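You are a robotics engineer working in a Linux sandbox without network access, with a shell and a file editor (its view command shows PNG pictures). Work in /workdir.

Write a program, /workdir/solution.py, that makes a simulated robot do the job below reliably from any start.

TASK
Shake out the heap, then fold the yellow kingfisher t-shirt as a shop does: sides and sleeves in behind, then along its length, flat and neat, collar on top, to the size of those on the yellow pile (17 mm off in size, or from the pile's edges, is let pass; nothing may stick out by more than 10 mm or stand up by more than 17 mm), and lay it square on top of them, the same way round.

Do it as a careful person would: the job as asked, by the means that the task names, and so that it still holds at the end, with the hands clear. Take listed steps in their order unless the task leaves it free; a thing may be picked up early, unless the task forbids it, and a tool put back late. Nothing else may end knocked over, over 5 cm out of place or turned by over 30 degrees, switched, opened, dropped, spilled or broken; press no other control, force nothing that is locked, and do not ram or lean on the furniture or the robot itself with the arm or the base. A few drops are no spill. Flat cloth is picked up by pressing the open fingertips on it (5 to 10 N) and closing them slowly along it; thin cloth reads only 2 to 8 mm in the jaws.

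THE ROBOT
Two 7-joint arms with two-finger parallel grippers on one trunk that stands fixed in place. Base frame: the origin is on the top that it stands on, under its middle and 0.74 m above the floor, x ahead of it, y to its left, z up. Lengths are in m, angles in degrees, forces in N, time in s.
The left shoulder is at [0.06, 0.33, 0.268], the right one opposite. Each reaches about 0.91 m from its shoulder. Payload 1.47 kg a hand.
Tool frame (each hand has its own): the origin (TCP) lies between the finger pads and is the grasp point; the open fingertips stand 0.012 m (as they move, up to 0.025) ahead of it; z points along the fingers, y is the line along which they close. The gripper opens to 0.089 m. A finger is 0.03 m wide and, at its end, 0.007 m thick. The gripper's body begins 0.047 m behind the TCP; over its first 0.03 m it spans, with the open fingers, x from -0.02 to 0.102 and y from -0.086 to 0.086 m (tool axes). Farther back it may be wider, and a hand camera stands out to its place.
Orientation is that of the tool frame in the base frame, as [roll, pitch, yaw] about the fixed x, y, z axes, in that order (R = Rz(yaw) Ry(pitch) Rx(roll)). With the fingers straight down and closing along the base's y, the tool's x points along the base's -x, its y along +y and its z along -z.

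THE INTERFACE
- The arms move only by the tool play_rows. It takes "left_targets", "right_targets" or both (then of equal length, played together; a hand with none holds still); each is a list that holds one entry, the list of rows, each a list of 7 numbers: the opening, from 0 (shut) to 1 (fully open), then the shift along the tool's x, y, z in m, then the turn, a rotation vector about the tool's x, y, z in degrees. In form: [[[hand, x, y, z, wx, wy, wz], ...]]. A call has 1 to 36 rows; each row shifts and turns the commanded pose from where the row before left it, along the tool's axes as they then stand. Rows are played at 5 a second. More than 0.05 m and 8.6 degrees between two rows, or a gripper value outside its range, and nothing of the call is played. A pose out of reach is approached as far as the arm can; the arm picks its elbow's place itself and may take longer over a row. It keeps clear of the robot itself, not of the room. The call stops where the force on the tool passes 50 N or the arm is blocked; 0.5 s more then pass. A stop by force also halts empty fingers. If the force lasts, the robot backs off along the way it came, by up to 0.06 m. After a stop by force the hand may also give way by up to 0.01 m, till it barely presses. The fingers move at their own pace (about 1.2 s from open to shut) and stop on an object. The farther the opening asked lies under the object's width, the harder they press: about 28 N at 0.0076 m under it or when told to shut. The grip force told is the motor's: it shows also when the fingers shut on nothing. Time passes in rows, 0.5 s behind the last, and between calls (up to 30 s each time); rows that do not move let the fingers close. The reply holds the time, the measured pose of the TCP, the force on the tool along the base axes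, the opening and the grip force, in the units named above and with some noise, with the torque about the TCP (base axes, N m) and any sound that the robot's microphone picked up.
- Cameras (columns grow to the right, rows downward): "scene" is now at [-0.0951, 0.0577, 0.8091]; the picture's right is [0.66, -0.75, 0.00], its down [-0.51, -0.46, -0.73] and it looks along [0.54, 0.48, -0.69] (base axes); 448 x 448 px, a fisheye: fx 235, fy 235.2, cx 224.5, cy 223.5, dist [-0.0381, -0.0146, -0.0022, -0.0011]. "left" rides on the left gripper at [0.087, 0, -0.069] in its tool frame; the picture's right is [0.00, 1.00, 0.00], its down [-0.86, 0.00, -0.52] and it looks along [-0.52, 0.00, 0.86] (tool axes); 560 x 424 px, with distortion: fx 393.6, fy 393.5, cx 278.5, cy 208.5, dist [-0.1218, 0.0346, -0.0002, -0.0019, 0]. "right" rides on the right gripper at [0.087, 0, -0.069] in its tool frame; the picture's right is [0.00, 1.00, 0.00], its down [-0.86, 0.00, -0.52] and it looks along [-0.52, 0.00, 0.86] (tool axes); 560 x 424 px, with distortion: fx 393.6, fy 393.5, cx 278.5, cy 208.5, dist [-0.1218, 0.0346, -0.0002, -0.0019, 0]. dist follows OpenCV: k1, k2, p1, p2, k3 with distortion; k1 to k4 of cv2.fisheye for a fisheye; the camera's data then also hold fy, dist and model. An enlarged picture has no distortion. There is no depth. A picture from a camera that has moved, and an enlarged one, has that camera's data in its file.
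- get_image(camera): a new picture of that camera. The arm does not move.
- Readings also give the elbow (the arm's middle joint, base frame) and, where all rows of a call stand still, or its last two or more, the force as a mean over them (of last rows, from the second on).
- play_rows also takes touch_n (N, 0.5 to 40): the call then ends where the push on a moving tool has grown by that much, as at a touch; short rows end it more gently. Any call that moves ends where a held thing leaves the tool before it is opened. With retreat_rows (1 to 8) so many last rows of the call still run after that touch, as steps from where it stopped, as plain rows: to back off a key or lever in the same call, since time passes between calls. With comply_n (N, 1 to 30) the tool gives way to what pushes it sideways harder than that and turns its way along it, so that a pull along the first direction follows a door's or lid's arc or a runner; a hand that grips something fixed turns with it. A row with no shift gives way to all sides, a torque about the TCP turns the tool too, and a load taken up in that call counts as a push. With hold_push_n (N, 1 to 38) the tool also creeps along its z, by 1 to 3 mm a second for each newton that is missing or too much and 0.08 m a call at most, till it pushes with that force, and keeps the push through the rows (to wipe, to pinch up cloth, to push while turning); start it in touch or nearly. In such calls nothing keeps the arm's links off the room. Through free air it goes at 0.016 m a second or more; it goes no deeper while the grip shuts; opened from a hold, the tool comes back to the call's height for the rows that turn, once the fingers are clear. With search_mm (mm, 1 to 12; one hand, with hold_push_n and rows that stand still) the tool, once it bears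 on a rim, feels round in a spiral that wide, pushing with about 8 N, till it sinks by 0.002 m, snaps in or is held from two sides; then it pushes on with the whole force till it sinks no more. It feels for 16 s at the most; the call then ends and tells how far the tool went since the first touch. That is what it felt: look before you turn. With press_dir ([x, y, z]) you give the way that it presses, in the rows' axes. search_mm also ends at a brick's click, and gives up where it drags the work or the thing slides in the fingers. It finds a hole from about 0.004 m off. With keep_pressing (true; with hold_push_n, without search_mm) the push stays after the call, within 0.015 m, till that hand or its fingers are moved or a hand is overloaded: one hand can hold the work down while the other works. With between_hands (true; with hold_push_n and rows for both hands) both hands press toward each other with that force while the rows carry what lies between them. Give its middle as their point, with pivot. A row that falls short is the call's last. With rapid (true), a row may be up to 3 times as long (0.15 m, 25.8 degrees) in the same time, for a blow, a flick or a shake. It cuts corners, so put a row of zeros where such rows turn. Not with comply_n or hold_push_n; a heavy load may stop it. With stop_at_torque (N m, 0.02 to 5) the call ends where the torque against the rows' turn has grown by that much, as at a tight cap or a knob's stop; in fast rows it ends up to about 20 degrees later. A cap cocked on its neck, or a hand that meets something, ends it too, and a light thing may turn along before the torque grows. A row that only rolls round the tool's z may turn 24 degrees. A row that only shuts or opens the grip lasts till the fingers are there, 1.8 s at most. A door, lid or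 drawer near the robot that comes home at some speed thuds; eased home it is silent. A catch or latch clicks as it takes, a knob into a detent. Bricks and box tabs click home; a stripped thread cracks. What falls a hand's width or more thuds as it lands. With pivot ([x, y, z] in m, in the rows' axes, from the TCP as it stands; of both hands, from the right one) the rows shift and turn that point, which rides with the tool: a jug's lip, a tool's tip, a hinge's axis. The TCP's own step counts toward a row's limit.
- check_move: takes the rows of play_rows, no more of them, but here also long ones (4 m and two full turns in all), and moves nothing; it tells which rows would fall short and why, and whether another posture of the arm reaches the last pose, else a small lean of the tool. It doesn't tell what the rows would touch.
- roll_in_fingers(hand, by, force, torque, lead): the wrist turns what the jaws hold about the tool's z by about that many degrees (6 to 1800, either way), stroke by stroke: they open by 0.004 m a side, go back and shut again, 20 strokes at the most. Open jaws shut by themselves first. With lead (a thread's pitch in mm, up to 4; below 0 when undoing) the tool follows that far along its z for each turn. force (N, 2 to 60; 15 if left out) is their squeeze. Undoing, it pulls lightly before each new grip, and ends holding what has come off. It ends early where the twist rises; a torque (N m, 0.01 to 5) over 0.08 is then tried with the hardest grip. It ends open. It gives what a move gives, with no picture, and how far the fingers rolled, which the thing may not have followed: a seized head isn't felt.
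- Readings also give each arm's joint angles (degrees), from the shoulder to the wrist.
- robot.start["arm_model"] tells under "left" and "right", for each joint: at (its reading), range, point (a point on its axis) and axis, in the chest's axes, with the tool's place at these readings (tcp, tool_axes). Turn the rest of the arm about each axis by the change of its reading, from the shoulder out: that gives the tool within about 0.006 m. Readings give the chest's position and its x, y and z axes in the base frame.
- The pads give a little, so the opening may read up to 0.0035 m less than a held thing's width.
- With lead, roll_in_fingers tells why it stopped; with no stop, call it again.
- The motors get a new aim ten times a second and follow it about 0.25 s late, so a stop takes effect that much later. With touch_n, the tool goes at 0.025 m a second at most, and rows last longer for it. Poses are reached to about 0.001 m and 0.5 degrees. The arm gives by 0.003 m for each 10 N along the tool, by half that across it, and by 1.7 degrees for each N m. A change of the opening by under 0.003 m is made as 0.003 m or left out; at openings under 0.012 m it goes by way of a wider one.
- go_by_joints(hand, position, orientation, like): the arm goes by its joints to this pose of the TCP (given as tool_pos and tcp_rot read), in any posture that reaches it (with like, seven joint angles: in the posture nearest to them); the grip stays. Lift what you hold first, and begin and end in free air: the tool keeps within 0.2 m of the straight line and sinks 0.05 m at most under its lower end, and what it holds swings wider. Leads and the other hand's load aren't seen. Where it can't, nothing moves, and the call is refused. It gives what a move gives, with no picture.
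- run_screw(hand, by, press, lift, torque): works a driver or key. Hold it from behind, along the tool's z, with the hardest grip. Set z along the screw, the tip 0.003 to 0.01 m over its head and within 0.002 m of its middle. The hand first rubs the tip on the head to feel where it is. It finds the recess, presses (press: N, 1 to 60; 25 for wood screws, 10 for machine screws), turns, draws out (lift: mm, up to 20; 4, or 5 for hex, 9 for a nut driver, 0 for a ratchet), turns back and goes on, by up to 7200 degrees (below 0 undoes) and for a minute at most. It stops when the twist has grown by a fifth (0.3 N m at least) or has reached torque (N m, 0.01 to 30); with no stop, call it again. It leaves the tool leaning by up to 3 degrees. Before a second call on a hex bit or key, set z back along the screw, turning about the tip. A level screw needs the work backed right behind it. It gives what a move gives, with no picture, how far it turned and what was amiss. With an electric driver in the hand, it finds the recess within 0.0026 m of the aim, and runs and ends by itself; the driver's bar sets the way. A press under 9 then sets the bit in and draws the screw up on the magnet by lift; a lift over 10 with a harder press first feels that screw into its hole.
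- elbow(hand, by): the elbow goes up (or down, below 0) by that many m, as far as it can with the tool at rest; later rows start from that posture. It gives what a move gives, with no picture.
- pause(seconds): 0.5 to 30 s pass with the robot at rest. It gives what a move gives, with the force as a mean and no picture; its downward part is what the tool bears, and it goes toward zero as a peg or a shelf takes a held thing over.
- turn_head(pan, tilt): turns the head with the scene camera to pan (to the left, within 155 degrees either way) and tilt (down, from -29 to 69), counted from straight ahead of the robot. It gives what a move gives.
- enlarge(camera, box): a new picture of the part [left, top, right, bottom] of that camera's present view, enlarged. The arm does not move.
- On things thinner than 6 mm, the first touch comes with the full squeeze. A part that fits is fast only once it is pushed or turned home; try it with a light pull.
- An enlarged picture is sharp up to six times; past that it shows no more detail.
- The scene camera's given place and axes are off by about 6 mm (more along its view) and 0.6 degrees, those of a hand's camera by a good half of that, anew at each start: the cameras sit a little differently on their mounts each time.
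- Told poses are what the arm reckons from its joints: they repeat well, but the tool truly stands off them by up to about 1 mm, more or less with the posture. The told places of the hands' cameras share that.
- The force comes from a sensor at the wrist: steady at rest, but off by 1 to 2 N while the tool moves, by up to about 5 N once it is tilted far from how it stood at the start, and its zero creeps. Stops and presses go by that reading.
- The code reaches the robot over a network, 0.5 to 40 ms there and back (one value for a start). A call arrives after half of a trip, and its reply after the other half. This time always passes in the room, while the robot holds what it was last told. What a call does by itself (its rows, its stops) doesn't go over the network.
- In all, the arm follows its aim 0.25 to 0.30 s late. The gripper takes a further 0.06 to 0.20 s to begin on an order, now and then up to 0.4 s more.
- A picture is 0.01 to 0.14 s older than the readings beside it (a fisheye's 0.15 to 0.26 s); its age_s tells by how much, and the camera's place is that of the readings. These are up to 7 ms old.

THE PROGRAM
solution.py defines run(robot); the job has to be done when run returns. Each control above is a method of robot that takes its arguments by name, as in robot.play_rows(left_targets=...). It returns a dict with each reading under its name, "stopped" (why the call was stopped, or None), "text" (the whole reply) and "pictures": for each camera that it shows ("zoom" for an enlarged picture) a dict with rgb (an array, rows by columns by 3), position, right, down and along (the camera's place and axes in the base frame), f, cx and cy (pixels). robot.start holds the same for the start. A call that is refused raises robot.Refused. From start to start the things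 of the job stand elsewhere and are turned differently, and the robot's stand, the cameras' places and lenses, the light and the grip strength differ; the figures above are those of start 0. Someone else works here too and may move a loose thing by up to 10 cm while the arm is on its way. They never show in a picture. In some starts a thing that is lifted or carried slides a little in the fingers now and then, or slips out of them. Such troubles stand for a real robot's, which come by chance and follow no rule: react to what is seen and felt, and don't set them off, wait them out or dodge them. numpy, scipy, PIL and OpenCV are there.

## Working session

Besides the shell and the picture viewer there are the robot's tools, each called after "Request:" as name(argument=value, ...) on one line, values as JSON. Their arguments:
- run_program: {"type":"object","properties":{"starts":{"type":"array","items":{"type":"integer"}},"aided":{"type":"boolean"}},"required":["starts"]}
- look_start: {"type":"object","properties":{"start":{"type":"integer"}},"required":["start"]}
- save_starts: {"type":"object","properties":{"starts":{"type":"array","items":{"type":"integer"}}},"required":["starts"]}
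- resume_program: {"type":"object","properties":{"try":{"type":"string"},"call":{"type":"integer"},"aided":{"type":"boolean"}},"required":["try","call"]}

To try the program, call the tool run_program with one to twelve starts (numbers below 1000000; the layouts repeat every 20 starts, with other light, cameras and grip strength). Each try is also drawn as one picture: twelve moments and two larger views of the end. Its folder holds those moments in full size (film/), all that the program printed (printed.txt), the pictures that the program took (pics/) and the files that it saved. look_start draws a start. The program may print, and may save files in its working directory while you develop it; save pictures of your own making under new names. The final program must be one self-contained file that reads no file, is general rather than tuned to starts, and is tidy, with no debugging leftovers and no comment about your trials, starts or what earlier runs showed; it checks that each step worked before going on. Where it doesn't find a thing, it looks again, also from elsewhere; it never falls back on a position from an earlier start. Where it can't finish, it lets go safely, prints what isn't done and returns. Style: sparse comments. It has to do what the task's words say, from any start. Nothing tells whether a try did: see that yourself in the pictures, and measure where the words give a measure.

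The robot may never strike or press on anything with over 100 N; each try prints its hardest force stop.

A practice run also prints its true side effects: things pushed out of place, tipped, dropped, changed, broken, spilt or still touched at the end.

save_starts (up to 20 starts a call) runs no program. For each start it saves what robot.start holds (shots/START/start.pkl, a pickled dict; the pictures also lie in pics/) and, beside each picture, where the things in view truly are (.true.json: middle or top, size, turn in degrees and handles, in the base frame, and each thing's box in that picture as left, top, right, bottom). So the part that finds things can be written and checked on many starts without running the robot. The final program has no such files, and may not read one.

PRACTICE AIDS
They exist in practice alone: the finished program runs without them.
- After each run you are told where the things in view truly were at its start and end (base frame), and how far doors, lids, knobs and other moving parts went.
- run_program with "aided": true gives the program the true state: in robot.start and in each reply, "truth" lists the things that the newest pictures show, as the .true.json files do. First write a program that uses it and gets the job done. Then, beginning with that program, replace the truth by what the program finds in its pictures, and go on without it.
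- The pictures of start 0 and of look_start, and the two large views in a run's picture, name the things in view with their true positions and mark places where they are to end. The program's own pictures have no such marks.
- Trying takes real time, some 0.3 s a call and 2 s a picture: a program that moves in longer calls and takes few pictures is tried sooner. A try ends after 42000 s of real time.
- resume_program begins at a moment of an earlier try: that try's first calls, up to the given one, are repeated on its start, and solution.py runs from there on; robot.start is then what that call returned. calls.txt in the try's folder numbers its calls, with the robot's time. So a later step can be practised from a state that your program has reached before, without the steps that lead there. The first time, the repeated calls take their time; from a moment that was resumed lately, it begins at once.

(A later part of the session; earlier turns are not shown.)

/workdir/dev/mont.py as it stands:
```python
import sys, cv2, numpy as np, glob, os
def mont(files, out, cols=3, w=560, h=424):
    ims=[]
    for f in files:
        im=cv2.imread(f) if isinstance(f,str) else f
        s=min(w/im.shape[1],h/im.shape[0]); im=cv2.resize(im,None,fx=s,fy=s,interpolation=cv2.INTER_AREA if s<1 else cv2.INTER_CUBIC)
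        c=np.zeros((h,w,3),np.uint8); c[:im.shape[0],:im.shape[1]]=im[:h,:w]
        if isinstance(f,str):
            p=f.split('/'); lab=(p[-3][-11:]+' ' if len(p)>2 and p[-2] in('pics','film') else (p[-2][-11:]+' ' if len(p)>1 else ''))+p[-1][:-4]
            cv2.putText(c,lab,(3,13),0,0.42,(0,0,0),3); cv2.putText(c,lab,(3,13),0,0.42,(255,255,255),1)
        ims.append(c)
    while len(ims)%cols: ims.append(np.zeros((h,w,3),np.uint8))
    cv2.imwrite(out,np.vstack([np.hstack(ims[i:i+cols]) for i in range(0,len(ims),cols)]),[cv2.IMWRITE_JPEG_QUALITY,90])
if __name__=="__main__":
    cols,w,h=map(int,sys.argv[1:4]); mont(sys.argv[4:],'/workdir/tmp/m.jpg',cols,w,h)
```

```bash
cd /workdir && cat tmp/t36.py; cat dev/mock.py; cat tmp/t43.py; cat tmp/t18.py
```

```text
import sys; sys.path.insert(0,'/workdir/tmp')
from t20 import *
L=[]
def lg(*a):
    s=' '.join(str(x) for x in a).replace('np.float64','')
    if s.startswith(('stage room','ELBOW')): print('  ',s[:170])
m.log=lg
for run,hem1,hem2,n,h,st,dr,pk in (('039_start210',64,86,129,149,169,180,203),('039_start205',62,85,116,137,159,170,193),('039_start112',64,86,252,271,290,300,322)):
    r,j,P=mk(run); print('==',run)
    for k,sh,ac in ((hem1,0,75),(hem2,1,180)):
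        m.print_share=lambda *a,**k:sh
        r.scene=P+'%03d_zoom.png'%k; j.survey(); print('hem',k); j.lay_by_hem(*m.find_hem(j.outline),ac)
    print('right'); r.scene=P+'%03d_zoom.png'%n; j.fold_side(-1)
    print('left'); r.scene=P+'%03d_zoom.png'%h; j.fold_side(1)
    print('up'); r.scene=P+'%03d_zoom.png'%st; z=j.zoom; cnt=[0]
    def zoom(p):
        cnt[0]+=1
        if cnt[0]==2: r.scene=P+'%03d_zoom.png'%dr
        c=z(p)
        if cnt[0]==2: r.scene=P+'%03d_zoom.png'%pk
        return c
    j.zoom=zoom; j.fold_up(); j.zoom=z
    print('stack')
    try: j.stack()
    except m.Upset as e: print('UPSET',e)
import sys,glob,json,pickle,cv2,numpy as np; sys.path.insert(0,'/workdir/dev')
import fake
from scipy.spatial.transform import Rotation as Rot
def pic(path):
    d=json.load(open(path[:-4]+'.json')); d['rgb']=cv2.imread(path)[:,:,::-1].copy(); return d
class Mock:
    class Refused(Exception): pass
    def __init__(s):
        s.start=pickle.load(open('/workdir/shots/0/start.pkl','rb')); s.r={k:v for k,v in s.start.items() if k!='pictures'}; s.scene=None; s.hand=None; s.rows=0; s.t=0
    def reply(s): return dict(s.r,stopped=None,text='',pictures={},clock=s.t)
    def settle(s,h,p,o,like):
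        m=fake.sol() if not hasattr(s,'arms') else None
        if m: s.arms={k:m.Arm(k,s.start['arm_model'][k],np.array(s.start['chest position'])) for k in m.HANDS}
        return s.arms[h].toward(np.array([like],float),np.array(p),Rot.from_euler('xyz',o,degrees=True).as_matrix()[None],20)[0][0].tolist()
    def turn_head(s,**k): return s.reply()
    def go_by_joints(s,hand,position,orientation,like):
        s.r[hand+'_tool_pos']=list(position); s.r[hand+'_tcp_rot']=list(orientation); s.r[hand+'_joint angles']=s.settle(hand,position,orientation,like); return s.reply()
    def play_rows(s,rapid=False,**k):
        ns=set()
        for h in ('left','right'):
            if h+'_targets' not in k: continue
            rows=k[h+'_targets'][0]; assert 1<=len(rows)<=36; ns.add(len(rows))
            p=np.array(s.r[h+'_tool_pos'],float); R=Rot.from_euler('xyz',s.r[h+'_tcp_rot'],degrees=True)
            for r in rows:
                assert np.linalg.norm(r[1:4])<=0.05*(3 if rapid else 1) and np.linalg.norm(r[4:])<=8.6*(3 if rapid else 1) and 0<=r[0]<=1,r
                p=p+R.apply(r[1:4]); R=R*Rot.from_rotvec(r[4:],degrees=True); assert p[2]>0.012,p
                if not hasattr(s,'arms'):
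                    m=fake.sol(); s.arms={k:m.Arm(k,s.start['arm_model'][k],np.array(s.start['chest position'])) for k in m.HANDS}
                A=s.arms[h]; q,miss=A.toward(np.array([s.r[h+'_joint angles']],float),p,R.as_matrix()[None],4); s.r[h+'_joint angles']=q[0].tolist()
                el=A.balls(q)[0,3,0]; lim=np.minimum(q-A.range[:,0],A.range[:,1]-q)[0]
                if el<-0.118 or miss[0]>0.002 or lim.min()<2: print('   !',h,'t=%.1f'%s.t,p.round(3),'elbow %.3f miss %.3f'%(el,miss[0]),q[0].round())
            s.r[h+'_tool_pos']=p.tolist(); s.r[h+'_tcp_rot']=R.as_euler('xyz',degrees=True).tolist(); s.r[h+'_opening']=max(0.003,r[0]*0.0887)
        assert len(ns)==1; s.t+=0.2*ns.pop()+0.5
        return s.reply()
    def get_image(s,camera):
        return dict(s.reply(),pictures={camera:pic(s.scene if camera=='scene' else s.hand.pop(0) if len(s.hand)>1 else s.hand[0])})
    def enlarge(s,camera,box): return dict(s.reply(),pictures={'zoom':pic(s.scene)})
exec(open('tmp/t18.py').read().split('if __name__')[0])
import re,os,json
ims=[]
runs=sys.argv[1:]
for run in runs:
    run=run.replace('runs/','')
    L=open('runs/%s/log.txt'%run).read()
    rep=re.findall(r'REPORT pile (\[.*?\]) (\S+) corners (\[\[.*?\]\])',L)
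    if not rep: continue
    j=job(run); c0=eval(rep[-1][0]); f=m.Frame(c0[:2],float(rep[-1][1])-90)
    fs=sorted(glob.glob('runs/%s/pics/*_left.png'%run),key=lambda s:int(os.path.basename(s).split('_')[0]))
    tops=[s for s in fs if json.load(open(s[:-3]+'json'))['along'][2]<-0.97 and abs(json.load(open(s[:-3]+'json'))['position'][1]-c0[1])<0.03]
    row=[]
    for s,z in ((tops[1],0.047),(tops[-1],0.068)):
        c=cam(j,run,int(os.path.basename(s).split('_')[0]))
        o=[o for o in m.blobs(m.cloth_mask(c,z),0.01) if np.linalg.norm(o.mean(0)-f.origin)<0.1][0]
        uv=f.of(o); ins=f.of(m.GRID[m.filled(o)])
        w=[round(1000*(m.edge_at(uv,1,u)-m.edge_at(uv,-1,u))) for u in (-0.075,-0.04,0,0.04,0.09)]
        row.append('u %4.0f %4.0f v %4.0f %4.0f W %3.0f L %3.0f %s'%(*(1000*np.r_[uv[:,0].min(),uv[:,0].max(),uv[:,1].min(),uv[:,1].max(),np.ptp(uv[:,1]),np.ptp(uv[:,0])]),w))
        u,v=np.meshgrid(np.arange(0.15,-0.15,-0.001),np.arange(0.14,-0.14,-0.001),indexing='ij')
        pts=np.dstack([f.origin+u[...,None]*f.U+v[...,None]*f.V,np.full(u.shape,z)])
        im=np.ascontiguousarray(cv2.remap(c.rgb,c.project(pts).astype(np.float32),None,cv2.INTER_LINEAR)[:,:,::-1])
        cv2.rectangle(im,(140-95,150-115),(140+94,150+114),(0,0,255),1); cv2.putText(im,run,(2,12),0,0.4,(0,0,0),1)
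        if z>0.05 or run==runs[0].replace('runs/',''): ims.append(im)
    st=re.findall(r'strip \[.*?\] \S+ (\S+)',L)[-1]; pk=re.findall(r'package \[.*?\] \S+ (\S+) (\S+)',L)[-1]
    print(run,'strip',st,'pkg',pk,'| pile',row[0][:40],'|',row[1],rep[-1][2].replace('.0',''))
mont.mont(ims,'tmp/m.jpg',7,280,300)
import sys,ast; sys.path.insert(0,'/workdir/dev')
from mock import *
import mont
m=fake.sol()
def state(run):
    l=[l for l in open('runs/%s/log.txt'%run) if l.startswith('STATE')][0]; return ast.literal_eval(l[l.index('{'):])
def job(run):
    r=Mock(); j=m.Folder(r); S=state(run); j.fix={k:np.array(v) for k,v in S['fix'].items()}
    o,a,*rest=S['pile']; j.pile=m.Pile(m.Frame(o,a),*rest); return j
def cam(j,run,n):
    f=glob.glob('runs/%s/pics/%03d_*.png'%(run,n))[0]; name={'zoom':'scene'}.get(f[:-4].split('_')[-1],f[:-4].split('_')[-1])
    return m.Cam(pic(f),name,0.0887).corrected(j.fix[name])
def draw(c,o,z,pts=()):
    rgb,_=m.plan_view(c,c.rgb,z); im=np.ascontiguousarray(rgb[:,:,::-1].astype(np.uint8))
    for p in o: i,k=((p-m.CORNER)/m.CELL).round().astype(int); im[i,k]=(255,0,0)
    for n,p in enumerate(pts): i,k=((p-m.CORNER)/m.CELL).round().astype(int); cv2.circle(im,(int(k),int(i)),5,[(0,0,255),(255,0,255)][n%2],-1)
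    return fake.top(im[40:620,200:800])
if __name__=="__main__":
    ims=[]
    for run,ns in (('030_start0',(26,62,83)),('030_start5',(26,61,88,114,134,153)),('030_start1',(157,238,273))):
        j=job(run)
        for n in ns:
            c=cam(j,run,n); o=m.blobs(j.loose_cloth(c,0.005))[0]; ims.append(draw(c,o,0.005,[p for p,a in m.far_ends(o)]))
    f,l,w=m.folded_shirt(m.hull(o)); print(f.origin,f.angle,l,w)
    mont.mont(ims,'tmp/m.jpg',6,320,310)
```

```bash
cd /workdir && cat tmp/t20.py; cat dev/fake.py; for d in runs/04[012]_start* runs/039_start*; do echo "== $d"; awk '/^strip/{p=1} p{ if ($0 ~ /rooms|stage room/) print; if ($0 ~ /^## shut/) {n=2; next} if (n>0) {print; n--; if(n==0) p=0} }' $d/log.txt | cut -c1-170; done 2>/dev/null | head -120
```

```text
import sys; sys.path.insert(0,'/workdir/dev')
from mock import *
import ast
m=fake.sol(); m.show=lambda b,t='',q=0: None; m.dbg_look=lambda b,h:0; m.end_views=lambda j:0
def state(run):
    l=[l for l in open('runs/%s/log.txt'%run) if l.startswith('STATE')][0]; return ast.literal_eval(l[l.index('{'):])
def mk(run):
    r=Mock(); j=m.Folder(r); S=state(run); j.fix={k:np.array(v) for k,v in S['fix'].items()}
    o,a,*rest=S['pile']; j.pile=m.Pile(m.Frame(o,a),*rest); P='runs/%s/pics/'%run
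    r.scene=P+'005_scene.png'; j.head=j.look('scene'); j.has_moved=lambda:0; j.find_pile=lambda:0; r.hand=[P+'021_left.png']
    return r,j,P
def moved(j,dy,da):
    def survey(z=0.005):
        j.park(); j.cam=j.look('scene'); o=m.blobs(j.loose_cloth(j.cam,z))[0]
        f=m.Frame((0.1,-0.01),0); g=m.Frame((0.1,-0.01+dy),da); uv=f.of(o); j.outline=g.origin+uv@np.array([g.U,g.V]); return j.outline
    j.survey=survey
if __name__=="__main__":
  for dy,da in ((0,0),(-0.015,-6)):
    print('=====',dy,da)
    r,j,P=mk('031_start7')
    if dy: j.pile=j.pile._replace(frame=m.Frame((0.334,0.389),-6))
    m.print_share=lambda *a:1
    r.scene=P+'084_zoom.png'; j.survey(); print('hem'); j.lay_by_hem(*m.find_hem(j.outline),180)
    moved(j,dy,da)
    r.scene=P+'105_zoom.png'; j.survey(); print('sleeves',j.lies_flat()); f,w,l=m.body_of(j.outline,0.22); j.brush(f,l,['left']); j.brush(f,l,m.HANDS); j.splay(f); j.sleeves_out()
    print('right'); j.fold_side(-1)
    r.scene=P+'134_zoom.png'; print('left'); j.fold_side(1)
    r.scene=P+'154_zoom.png'; print('up'); z=j.zoom
    def zoom(p): r.scene=P+'165_zoom.png'; return z(p)
    j.zoom=zoom
    try: j.fold_up()
    except m.Upset as e: print('UPSET',e)
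import pickle, importlib.util, sys
def sol():
    sp=importlib.util.spec_from_file_location('sol','/workdir/solution.py'); m=importlib.util.module_from_spec(sp); sp.loader.exec_module(m); m.log=print; return m
class R:
    start=pickle.load(open('/workdir/shots/1/start.pkl','rb'))

import numpy as np
def diag(m, b, h, goals, twist=0, flip=0, every=2):
    A=b.arms[h]; g=np.array(goals,float)
    rows=[g[0]]+b.route({h:g},0.04,10,start={h:g[0]})[h]
    q=A.postures(g[0],[g[0][3]+flip],[twist])
    for i,row in enumerate(rows):
        q,miss=A.toward(q,row[:3],(m.frame(*row[3:6])@m.rz(-flip))[None],3)
        c=A.balls(q)
        if i%every==0:
            print(i,row[:6].round(2),q[0].round(),'miss %.3f elb %.2f,%.2f base %.3f pole %.3f cam %.3f'%(miss[0],c[0,3,0],c[0,3,2],(np.linalg.norm(c[0,8:,:2]-m.SHOULDER[h],axis=1)-A.RADII[8:]-0.07).min(),(np.linalg.norm(c[0,2:,:2],axis=1)-A.RADII[2:]).min()-0.04,c[0,-1,2]))

import json, cv2, glob
def load(m, path, fix=None, op=0.0887):
    path=path[:-4]; d=json.load(open(path+'.json')); d['rgb']=cv2.imread(path+'.png')[:,:,::-1].copy(); n=path.split('_')[-1]; n={'zoom':'scene'}.get(n,n)
    c=m.Cam(d,n,op)
    return c.corrected(fix[n]) if fix else c
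def top(a):
    a=np.asarray(a)
    return np.ascontiguousarray(a[::-1,::-1])
== runs/040_start302
   rooms [0.017 0.009 0.026] links 0.082
stage room 0.009 {'left': ([-12.0, 33.0, 50.0, 98.0, -28.0, 62.0, 131.0], (0.0)), 'right': ([-5.0, 11.0, 25.0, 118.0, -6.0, 52.0, 119.0], (0.0))}
    l [0.5175, 0.0056, 0.0282] [264.0, -3.0, 0.0] F [1.6, -0.3, 4.6] op 0.0039 5.1 elb 0.2939 [-2.4, 44.4, 43.6, 101.9, -36.0, 51.6, 141.6]
    r [0.5031, -0.1174, 0.0275] [84.0, -3.0, 0.0] F [2.3, 0.0, 10.1] op 0.0025 22.2 elb 0.2281 [4.5, 25.5, 20.9, 121.4, -12.1, 37.3, 129.4]
   rooms [0.024 0.012 0.032] links 0.083
stage room 0.012 {'left': ([-16.0, 28.0, 50.0, 104.0, -25.0, 59.0, 133.0], (0.0)), 'right': ([-26.0, 17.0, 50.0, 116.0, -16.0, 54.0, 124.0], (0.0))}
    l [0.5107, 0.034, 0.0279] [269.0, -3.0, 0.0] F [1.1, -0.9, 5.0] op 0.0045 6.3 elb 0.2759 [-2.8, 38.7, 39.4, 108.2, -31.1, 47.1, 142.2]
    r [0.4995, -0.0955, 0.0287] [89.0, -3.0, 0.0] F [2.2, 0.7, 7.9] op 0.0036 6.6 elb 0.2532 [-11.6, 32.2, 40.7, 118.6, -29.3, 42.2, 139.3]
== runs/040_start303
   rooms [0.023 0.017 0.027] links 0.082
stage room 0.017 {'left': ([-19.0, 27.0, 50.0, 106.0, -24.0, 59.0, 131.0], (0.0)), 'right': ([-22.0, 23.0, 50.0, 110.0, -21.0, 57.0, 128.0], (0.0))}
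    l [0.5167, 0.0511, 0.0275] [269.0, -3.0, 0.0] F [1.6, -0.3, 8.6] op 0.0031 7.2 elb 0.2759 [-4.9, 38.4, 39.6, 108.9, -31.0, 47.0, 141.3]
    r [0.5135, -0.0743, 0.0279] [89.0, -3.0, 0.0] F [2.8, 0.1, 9.7] op 0.0023 7.6 elb 0.266 [-8.3, 35.7, 39.7, 113.1, -29.6, 44.4, 139.3]
== runs/040_start304
   rooms [0.015 0.006 0.036] links 0.089
stage room 0.006 {'left': ([-9.0, 35.0, 50.0, 95.0, -30.0, 64.0, 132.0], (0.0)), 'right': ([-7.0, 7.0, 25.0, 123.0, -4.0, 51.0, 117.0], (0.0))}
    l [0.5187, -0.0066, 0.0275] [263.0, -3.0, 0.0] F [1.0, -1.4, 5.6] op 0.0036 6.2 elb 0.2951 [-0.1, 45.2, 42.7, 100.0, -36.2, 51.9, 141.1]
    r [0.493, -0.138, 0.028] [83.0, -3.0, 0.0] F [2.3, -0.2, 9.5] op 0.0025 5.9 elb 0.218 [1.4, 22.9, 21.9, 125.6, -11.8, 35.7, 128.5]
== runs/040_start308
== runs/041_start401
   rooms [0.021 0.015 0.04 ] links 0.092
stage room 0.015 {'left': ([-21.0, 22.0, 50.0, 111.0, -20.0, 56.0, 130.0], (0.0)), 'right': ([-22.0, 19.0, 50.0, 114.0, -18.0, 55.0, 126.0], (0.0))}
    l [0.5025, 0.0664, 0.0274] [271.0, -3.0, -0.0] F [1.9, 0.3, 8.2] op 0.0036 11.6 elb 0.264 [-7.9, 35.1, 40.4, 114.6, -30.2, 43.8, 142.0]
    r [0.4982, -0.0715, 0.0284] [91.0, -3.0, -0.0] F [2.3, -0.1, 9.7] op 0.0022 12.2 elb 0.2589 [-8.3, 33.9, 40.4, 116.0, -30.1, 43.4, 139.7]
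== runs/041_start406
   rooms [0.015 0.011 0.031] links 0.085
stage room 0.011 {'left': ([-12.0, 33.0, 50.0, 99.0, -28.0, 62.0, 131.0], (0.0)), 'right': ([-5.0, 12.0, 25.0, 116.0, -7.0, 53.0, 119.0], (0.0))}
    l [0.5221, 0.01, 0.0281] [265.0, -3.0, 0.0] F [2.0, -0.7, 8.6] op 0.0033 5.4 elb 0.2941 [-3.3, 44.6, 44.0, 101.8, -36.7, 51.5, 141.8]
    r [0.5095, -0.1178, 0.0284] [85.0, -3.0, 0.0] F [2.2, -0.3, 7.9] op 0.0024 8.3 elb 0.2329 [2.0, 26.6, 23.2, 120.1, -14.1, 38.2, 130.0]
== runs/041_start409
   rooms [0.019 0.014 0.036] links 0.089
stage room 0.014 {'left': ([-17.0, 27.0, 50.0, 106.0, -24.0, 58.0, 131.0], (0.0)), 'right': ([-25.0, 19.0, 50.0, 115.0, -17.0, 55.0, 126.0], (0.0))}
    l [0.5104, 0.0404, 0.0285] [268.0, -3.0, 0.0] F [1.9, -0.5, 7.9] op 0.0026 6.0 elb 0.273 [-3.7, 37.7, 39.3, 109.6, -30.3, 45.8, 140.5]
    r [0.5035, -0.0939, 0.0281] [88.0, -3.0, 0.0] F [1.8, 0.9, 7.8] op 0.0032 5.5 elb 0.2549 [-10.8, 32.7, 40.0, 117.5, -29.1, 42.5, 139.2]
== runs/041_start411
== runs/041_start413
   rooms [0.016 0.015 0.032] links 0.084
stage room 0.015 {'left': ([-17.0, 25.0, 50.0, 107.0, -23.0, 58.0, 130.0], (0.0)), 'right': ([-24.0, 22.0, 50.0, 111.0, -20.0, 56.0, 127.0], (0.0))}
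    l [0.5085, 0.0375, 0.0282] [268.0, -3.0, 0.0] F [2.5, -0.6, 7.9] op 0.0026 6.6 elb 0.273 [-2.8, 37.7, 38.9, 109.4, -30.3, 46.0, 140.5]
    r [0.5148, -0.0925, 0.0282] [88.0, -3.0, 0.0] F [2.3, -0.4, 9.3] op 0.0026 9.6 elb 0.261 [-10.6, 34.3, 39.9, 115.3, -29.9, 43.3, 139.6]
== runs/041_start414
   rooms [0.015 0.012 0.034] links 0.086
stage room 0.012 {'left': ([-14.0, 30.0, 50.0, 102.0, -26.0, 60.0, 131.0], (0.0)), 'right': ([-27.0, 19.0, 50.0, 114.0, -18.0, 55.0, 126.0], (0.0))}
    l [0.5163, 0.0208, 0.028] [266.0, -3.0, 0.0] F [1.9, -0.1, 8.8] op 0.0032 5.1 elb 0.2822 [-1.3, 40.6, 39.5, 105.3, -31.8, 48.1, 140.4]
    r [0.5116, -0.1109, 0.0272] [86.0, -3.0, 0.0] F [1.9, 0.5, 8.4] op 0.0028 21.7 elb 0.2549 [-13.2, 32.8, 40.1, 117.8, -29.2, 42.1, 139.5]
== runs/042_start407
   rooms [0.018 0.013 0.03 ] links 0.083
stage room 0.013 {'left': ([-15.0, 29.0, 50.0, 103.0, -25.0, 60.0, 132.0], (0.0)), 'right': ([-27.0, 16.0, 50.0, 117.0, -15.0, 54.0, 124.0], (0.0))}
    l [0.5113, 0.0218, 0.0282] [267.0, -3.0, 0.0] F [2.1, -0.4, 8.8] op 0.0032 5.9 elb 0.2787 [-1.2, 39.6, 39.1, 106.7, -30.9, 47.2, 140.6]
    r [0.4986, -0.1054, 0.0284] [87.0, -3.0, 0.0] F [0.4, -0.7, 6.0] op 0.0004 0.0 elb 0.249 [-13.7, 31.4, 41.3, 120.2, -29.0, 41.0, 139.4]
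== runs/042_start415
   rooms [0.014 0.016 0.026] links 0.082
stage room 0.014 {'left': ([-13.0, 31.0, 50.0, 101.0, -27.0, 61.0, 131.0], (0.0)), 'right': ([-28.0, 14.0, 50.0, 119.0, -13.0, 53.0, 125.0], (0.0))}
    l [0.51, 0.0104, 0.0281] [264.0, -3.0, 0.0] F [1.6, -0.4, 4.8] op 0.0031 6.7 elb 0.283 [0.0, 41.0, 39.7, 104.6, -31.7, 48.9, 139.8]
    r [0.4958, -0.1123, 0.0283] [84.0, -3.0, 0.0] F [1.8, 0.1, 9.1] op 0.0031 20.5 elb 0.2449 [-14.0, 30.3, 40.8, 121.3, -27.8, 40.6, 140.9]
== runs/042_start416
   rooms [0.014 0.018 0.024] links 0.081
stage room 0.014 {'left': ([-13.0, 32.0, 50.0, 99.0, -28.0, 62.0, 130.0], (0.0)), 'right': ([-27.0, 18.0, 50.0, 115.0, -17.0, 54.0, 127.0], (0.0))}
    l [0.5219, 0.0152, 0.028] [264.0, -3.0, 0.0] F [1.5, -0.6, 8.9] op 0.0032 10.1 elb 0.2929 [-3.8, 44.2, 43.9, 102.6, -36.9, 51.2, 141.9]
    r [0.5102, -0.1068, 0.0279] [84.0, -3.0, 0.0] F [2.8, -0.6, 10.3] op 0.0017 6.2 elb 0.254 [-13.1, 32.6, 40.4, 118.1, -29.2, 41.5, 141.4]
== runs/042_start417
   rooms [0.012 0.015 0.037] links 0.092
stage room 0.012 {'left': ([-14.0, 29.0, 50.0, 103.0, -25.0, 60.0, 130.0], (0.0)), 'right': ([-27.0, 16.0, 50.0, 117.0, -15.0, 54.0, 126.0], (0.0))}
    l [0.5119, 0.0224, 0.0278] [265.0, -3.0, 0.0] F [1.9, 0.0, 7.4] op 0.0031 7.6 elb 0.28 [-1.4, 39.9, 39.5, 106.4, -31.6, 47.7, 138.6]
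    r [0.5036, -0.111, 0.0286] [85.0, -3.0, 0.0] F [3.1, -0.4, 9.9] op 0.0028 5.5 elb 0.2502 [-13.8, 31.5, 40.7, 119.7, -28.9, 41.3, 141.0]
== runs/042_start418
   rooms [0.018 0.016 0.029] links 0.084
stage room 0.016 {'left': ([-16.0, 29.0, 50.0, 103.0, -25.0, 60.0, 131.0], (0.0)), 'right': ([-25.0, 20.0, 50.0, 113.0, -18.0, 55.0, 127.0], (0.0))}
    l [0.5164, 0.0318, 0.028] [267.0, -3.0, 0.0] F [2.4, -0.9, 8.8] op 0.0028 11.4 elb 0.279 [-2.4, 39.6, 39.2, 106.7, -31.1, 47.5, 140.0]
    r [0.5097, -0.0953, 0.0282] [87.0, -3.0, 0.0] F [3.1, 0.6, 8.9] op 0.0032 3.9 elb 0.2571 [-11.1, 33.3, 40.0, 116.7, -29.3, 42.5, 139.8]
== runs/042_start419
   rooms [0.018 0.012 0.023] links 0.077
stage room 0.012 {'left': ([-12.0, 32.0, 50.0, 100.0, -27.0, 61.0, 133.0], (0.0)), 'right': ([-29.0, 15.0, 50.0, 118.0, -14.0, 53.0, 124.0], (0.0))}
    l [0.5112, 0.0064, 0.0279] [266.0, -3.0, 0.0] F [1.2, -0.5, 5.6] op 0.0039 7.7 elb 0.292 [-2.8, 43.8, 44.0, 103.2, -36.3, 51.2, 144.2]
    r [0.4997, -0.1148, 0.0284] [86.0, -3.0, 0.0] F [1.9, 0.4, 8.1] op 0.0029 11.7 elb 0.2469 [-14.3, 30.7, 40.8, 120.8, -28.4, 40.8, 139.7]
== runs/039_start112
   rooms [0.016 0.012 0.038] links 0.091
stage room 0.012 {'left': ([-12.0, 31.0, 50.0, 101.0, -27.0, 61.0, 132.0], (0.0)), 'right': ([-29.0, 9.0, 50.0, 124.0, -8.0, 51.0, 121.0], (0.0))}
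    l [0.5101, 0.0139, 0.027] [265.0, -3.0, 0.0] F [1.5, 0.1, 8.2] op 0.0027 12.5 elb 0.282 [-0.6, 40.8, 39.8, 105.3, -32.1, 48.4, 140.1]
    r [0.4825, -0.1199, 0.0272] [85.0, -3.0, 0.0] F [2.6, 0.6, 8.5] op 0.0024 10.0 elb 0.2331 [-12.9, 27.2, 38.9, 125.0, -25.6, 38.3, 139.3]
== runs/039_start204
== runs/039_start205
   rooms [0.023 0.015 0.031] links 0.089
stage room 0.015 {'left': ([-20.0, 23.0, 50.0, 110.0, -21.0, 57.0, 131.0], (0.0)), 'right': ([-22.0, 21.0, 50.0, 112.0, -19.0, 56.0, 126.0], (0.0))}
    l [0.5055, 0.0586, 0.0287] [271.0, -3.0, -0.0] F [1.8, 0.1, 9.3] op 0.0033 3.4 elb 0.2662 [-5.9, 35.5, 39.4, 113.0, -29.6, 44.5, 141.8]
    r [0.5037, -0.0703, 0.028] [91.0, -3.0, -0.0] F [2.3, 0.3, 8.6] op 0.003 6.6 elb 0.2632 [-8.1, 34.8, 40.3, 114.7, -30.3, 44.0, 139.3]
== runs/039_start210
   rooms [0.013 0.011 0.029] links 0.085
stage room 0.011 {'left': ([-9.0, 33.0, 50.0, 98.0, -28.0, 62.0, 131.0], (0.0)), 'right': ([-32.0, 9.0, 50.0, 123.0, -9.0, 51.0, 122.0], (0.0))}
    l [0.5036, -0.0164, 0.0286] [261.0, -3.0, 0.0] F [1.9, 0.1, 9.1] op 0.0035 7.8 elb 0.288 [2.0, 43.4, 41.4, 102.0, -34.3, 50.4, 140.7]
    r [0.4879, -0.1408, 0.028] [81.0, -3.0, 0.0] F [2.5, 0.7, 8.9] op 0.0032 6.7 elb 0.2308 [-17.5, 27.1, 40.8, 126.0, -26.7, 38.2, 140.9]
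```

```bash
cd /workdir && python3 tmp/t43.py runs/042_start407 runs/042_start415 runs/042_start416 runs/042_start418 runs/042_start419; grep -h "^pile" runs/04[012]_start*/log.txt | awk '!s[$0]++' | head -40
```

```text
042_start407 strip 0.1764 pkg ('0.1804', '0.222') | pile u -111  110 v  -94   89 W 183 L 221 [180 | u -115  114 v  -91   95 W 186 L 229 [171, 177, 186, 184, 177] [[104, -87], [111, 86], [-112, 65], [-91, -80]]
042_start415 strip 0.1773 pkg ('0.1869', '0.2229') | pile u -111  111 v  -93   90 W 183 L 222 [180 | u -119  117 v  -98   94 W 192 L 236 [177, 186, 190, 191, 185] [[114, -86], [107, 90], [-92, 82], [-92, -82]]
042_start416 strip 0.1781 pkg ('0.1865', '0.2206') | pile u -111  111 v  -92   91 W 183 L 222 [181 | u -118  111 v  -98   96 W 194 L 230 [173, 182, 190, 192, 184] [[108, 81], [-89, 85], [-83, -86], [107, -94]]
042_start418 strip 0.1758 pkg ('0.1769', '0.2222') | pile u -110  111 v  -91   90 W 181 L 221 [180 | u -115  114 v  -94   91 W 186 L 229 [174, 178, 183, 183, 182] [[109, -90], [110, 88], [-91, 86], [-90, -79]]
042_start419 strip 0.1744 pkg ('0.1813', '0.2234') | pile u -110  111 v  -93   89 W 182 L 221 [180 | u -118  119 v  -88   97 W 185 L 237 [173, 177, 181, 182, 178] [[114, -82], [109, 90], [-123, 55], [-97, -73]]
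pile [0.3658 0.4003] 5.1 [0.2201 0.1793 0.048 ]
pile [0.3664 0.4002] 5.0 [0.2194 0.1796 0.048 ]
pile [0.3663 0.4001] 4.9 [0.2193 0.1794 0.048 ]
pile [0.3402 0.417 ] 14.2 [0.2207 0.1803 0.047 ]
pile [0.3403 0.4166] 14.3 [0.2201 0.1793 0.049 ]
pile [0.3382 0.3976] -5.5 [0.2209 0.1803 0.049 ]
pile [0.3382 0.3974] -5.9 [0.2205 0.1807 0.049 ]
pile [0.3499 0.3965] -2.4 [0.221  0.1799 0.048 ]
pile [0.3414 0.426 ] 5.3 [0.2183 0.18   0.049 ]
pile [0.3407 0.4262] 5.8 [0.2199 0.1801 0.048 ]
pile [0.3574 0.3939] -2.7 [0.2206 0.1791 0.046 ]
pile [0.3585 0.393 ] -3.2 [0.2196 0.1793 0.047 ]
pile [0.3349 0.4259] 6.1 [0.2208 0.1811 0.048 ]
pile [0.3344 0.4257] 6.2 [0.2217 0.1809 0.048 ]
pile [0.3365 0.4039] 178.7 [0.2199 0.1801 0.045 ]
pile [0.3386 0.422 ] 2.7 [0.2184 0.1804 0.048 ]
pile [0.3382 0.4221] 2.7 [0.2189 0.1799 0.049 ]
pile [0.3378 0.4101] -9.3 [0.2192 0.1795 0.047 ]
pile [0.3364 0.4106] -9.2 [0.2194 0.1793 0.048 ]
pile [0.3607 0.4101] 0.2 [0.2207 0.1794 0.048 ]
pile [0.3615 0.4101] 0.1 [0.2211 0.1803 0.046 ]
pile [0.354  0.3935] 4.5 [0.2193 0.1792 0.049 ]
pile [0.3531 0.3933] 5.9 [0.2211 0.1803 0.047 ]
pile [0.3486 0.4127] -6.9 [0.2187 0.1802 0.048 ]
pile [0.3487 0.4124] -6.9 [0.2193 0.1806 0.047 ]
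pile [0.3364 0.4072] -0.3 [0.2184 0.1797 0.048 ]
pile [0.3349 0.4073] -0.2 [0.2218 0.1815 0.044 ]
pile [0.3356 0.3909] 6.4 [0.2219 0.1814 0.042 ]
pile [0.3352 0.3912] 6.5 [0.2221 0.1806 0.044 ]
pile [0.3398 0.4111] 0.3 [0.2208 0.1808 0.045 ]
pile [0.3395 0.411 ] 0.4 [0.2208 0.181  0.044 ]
```

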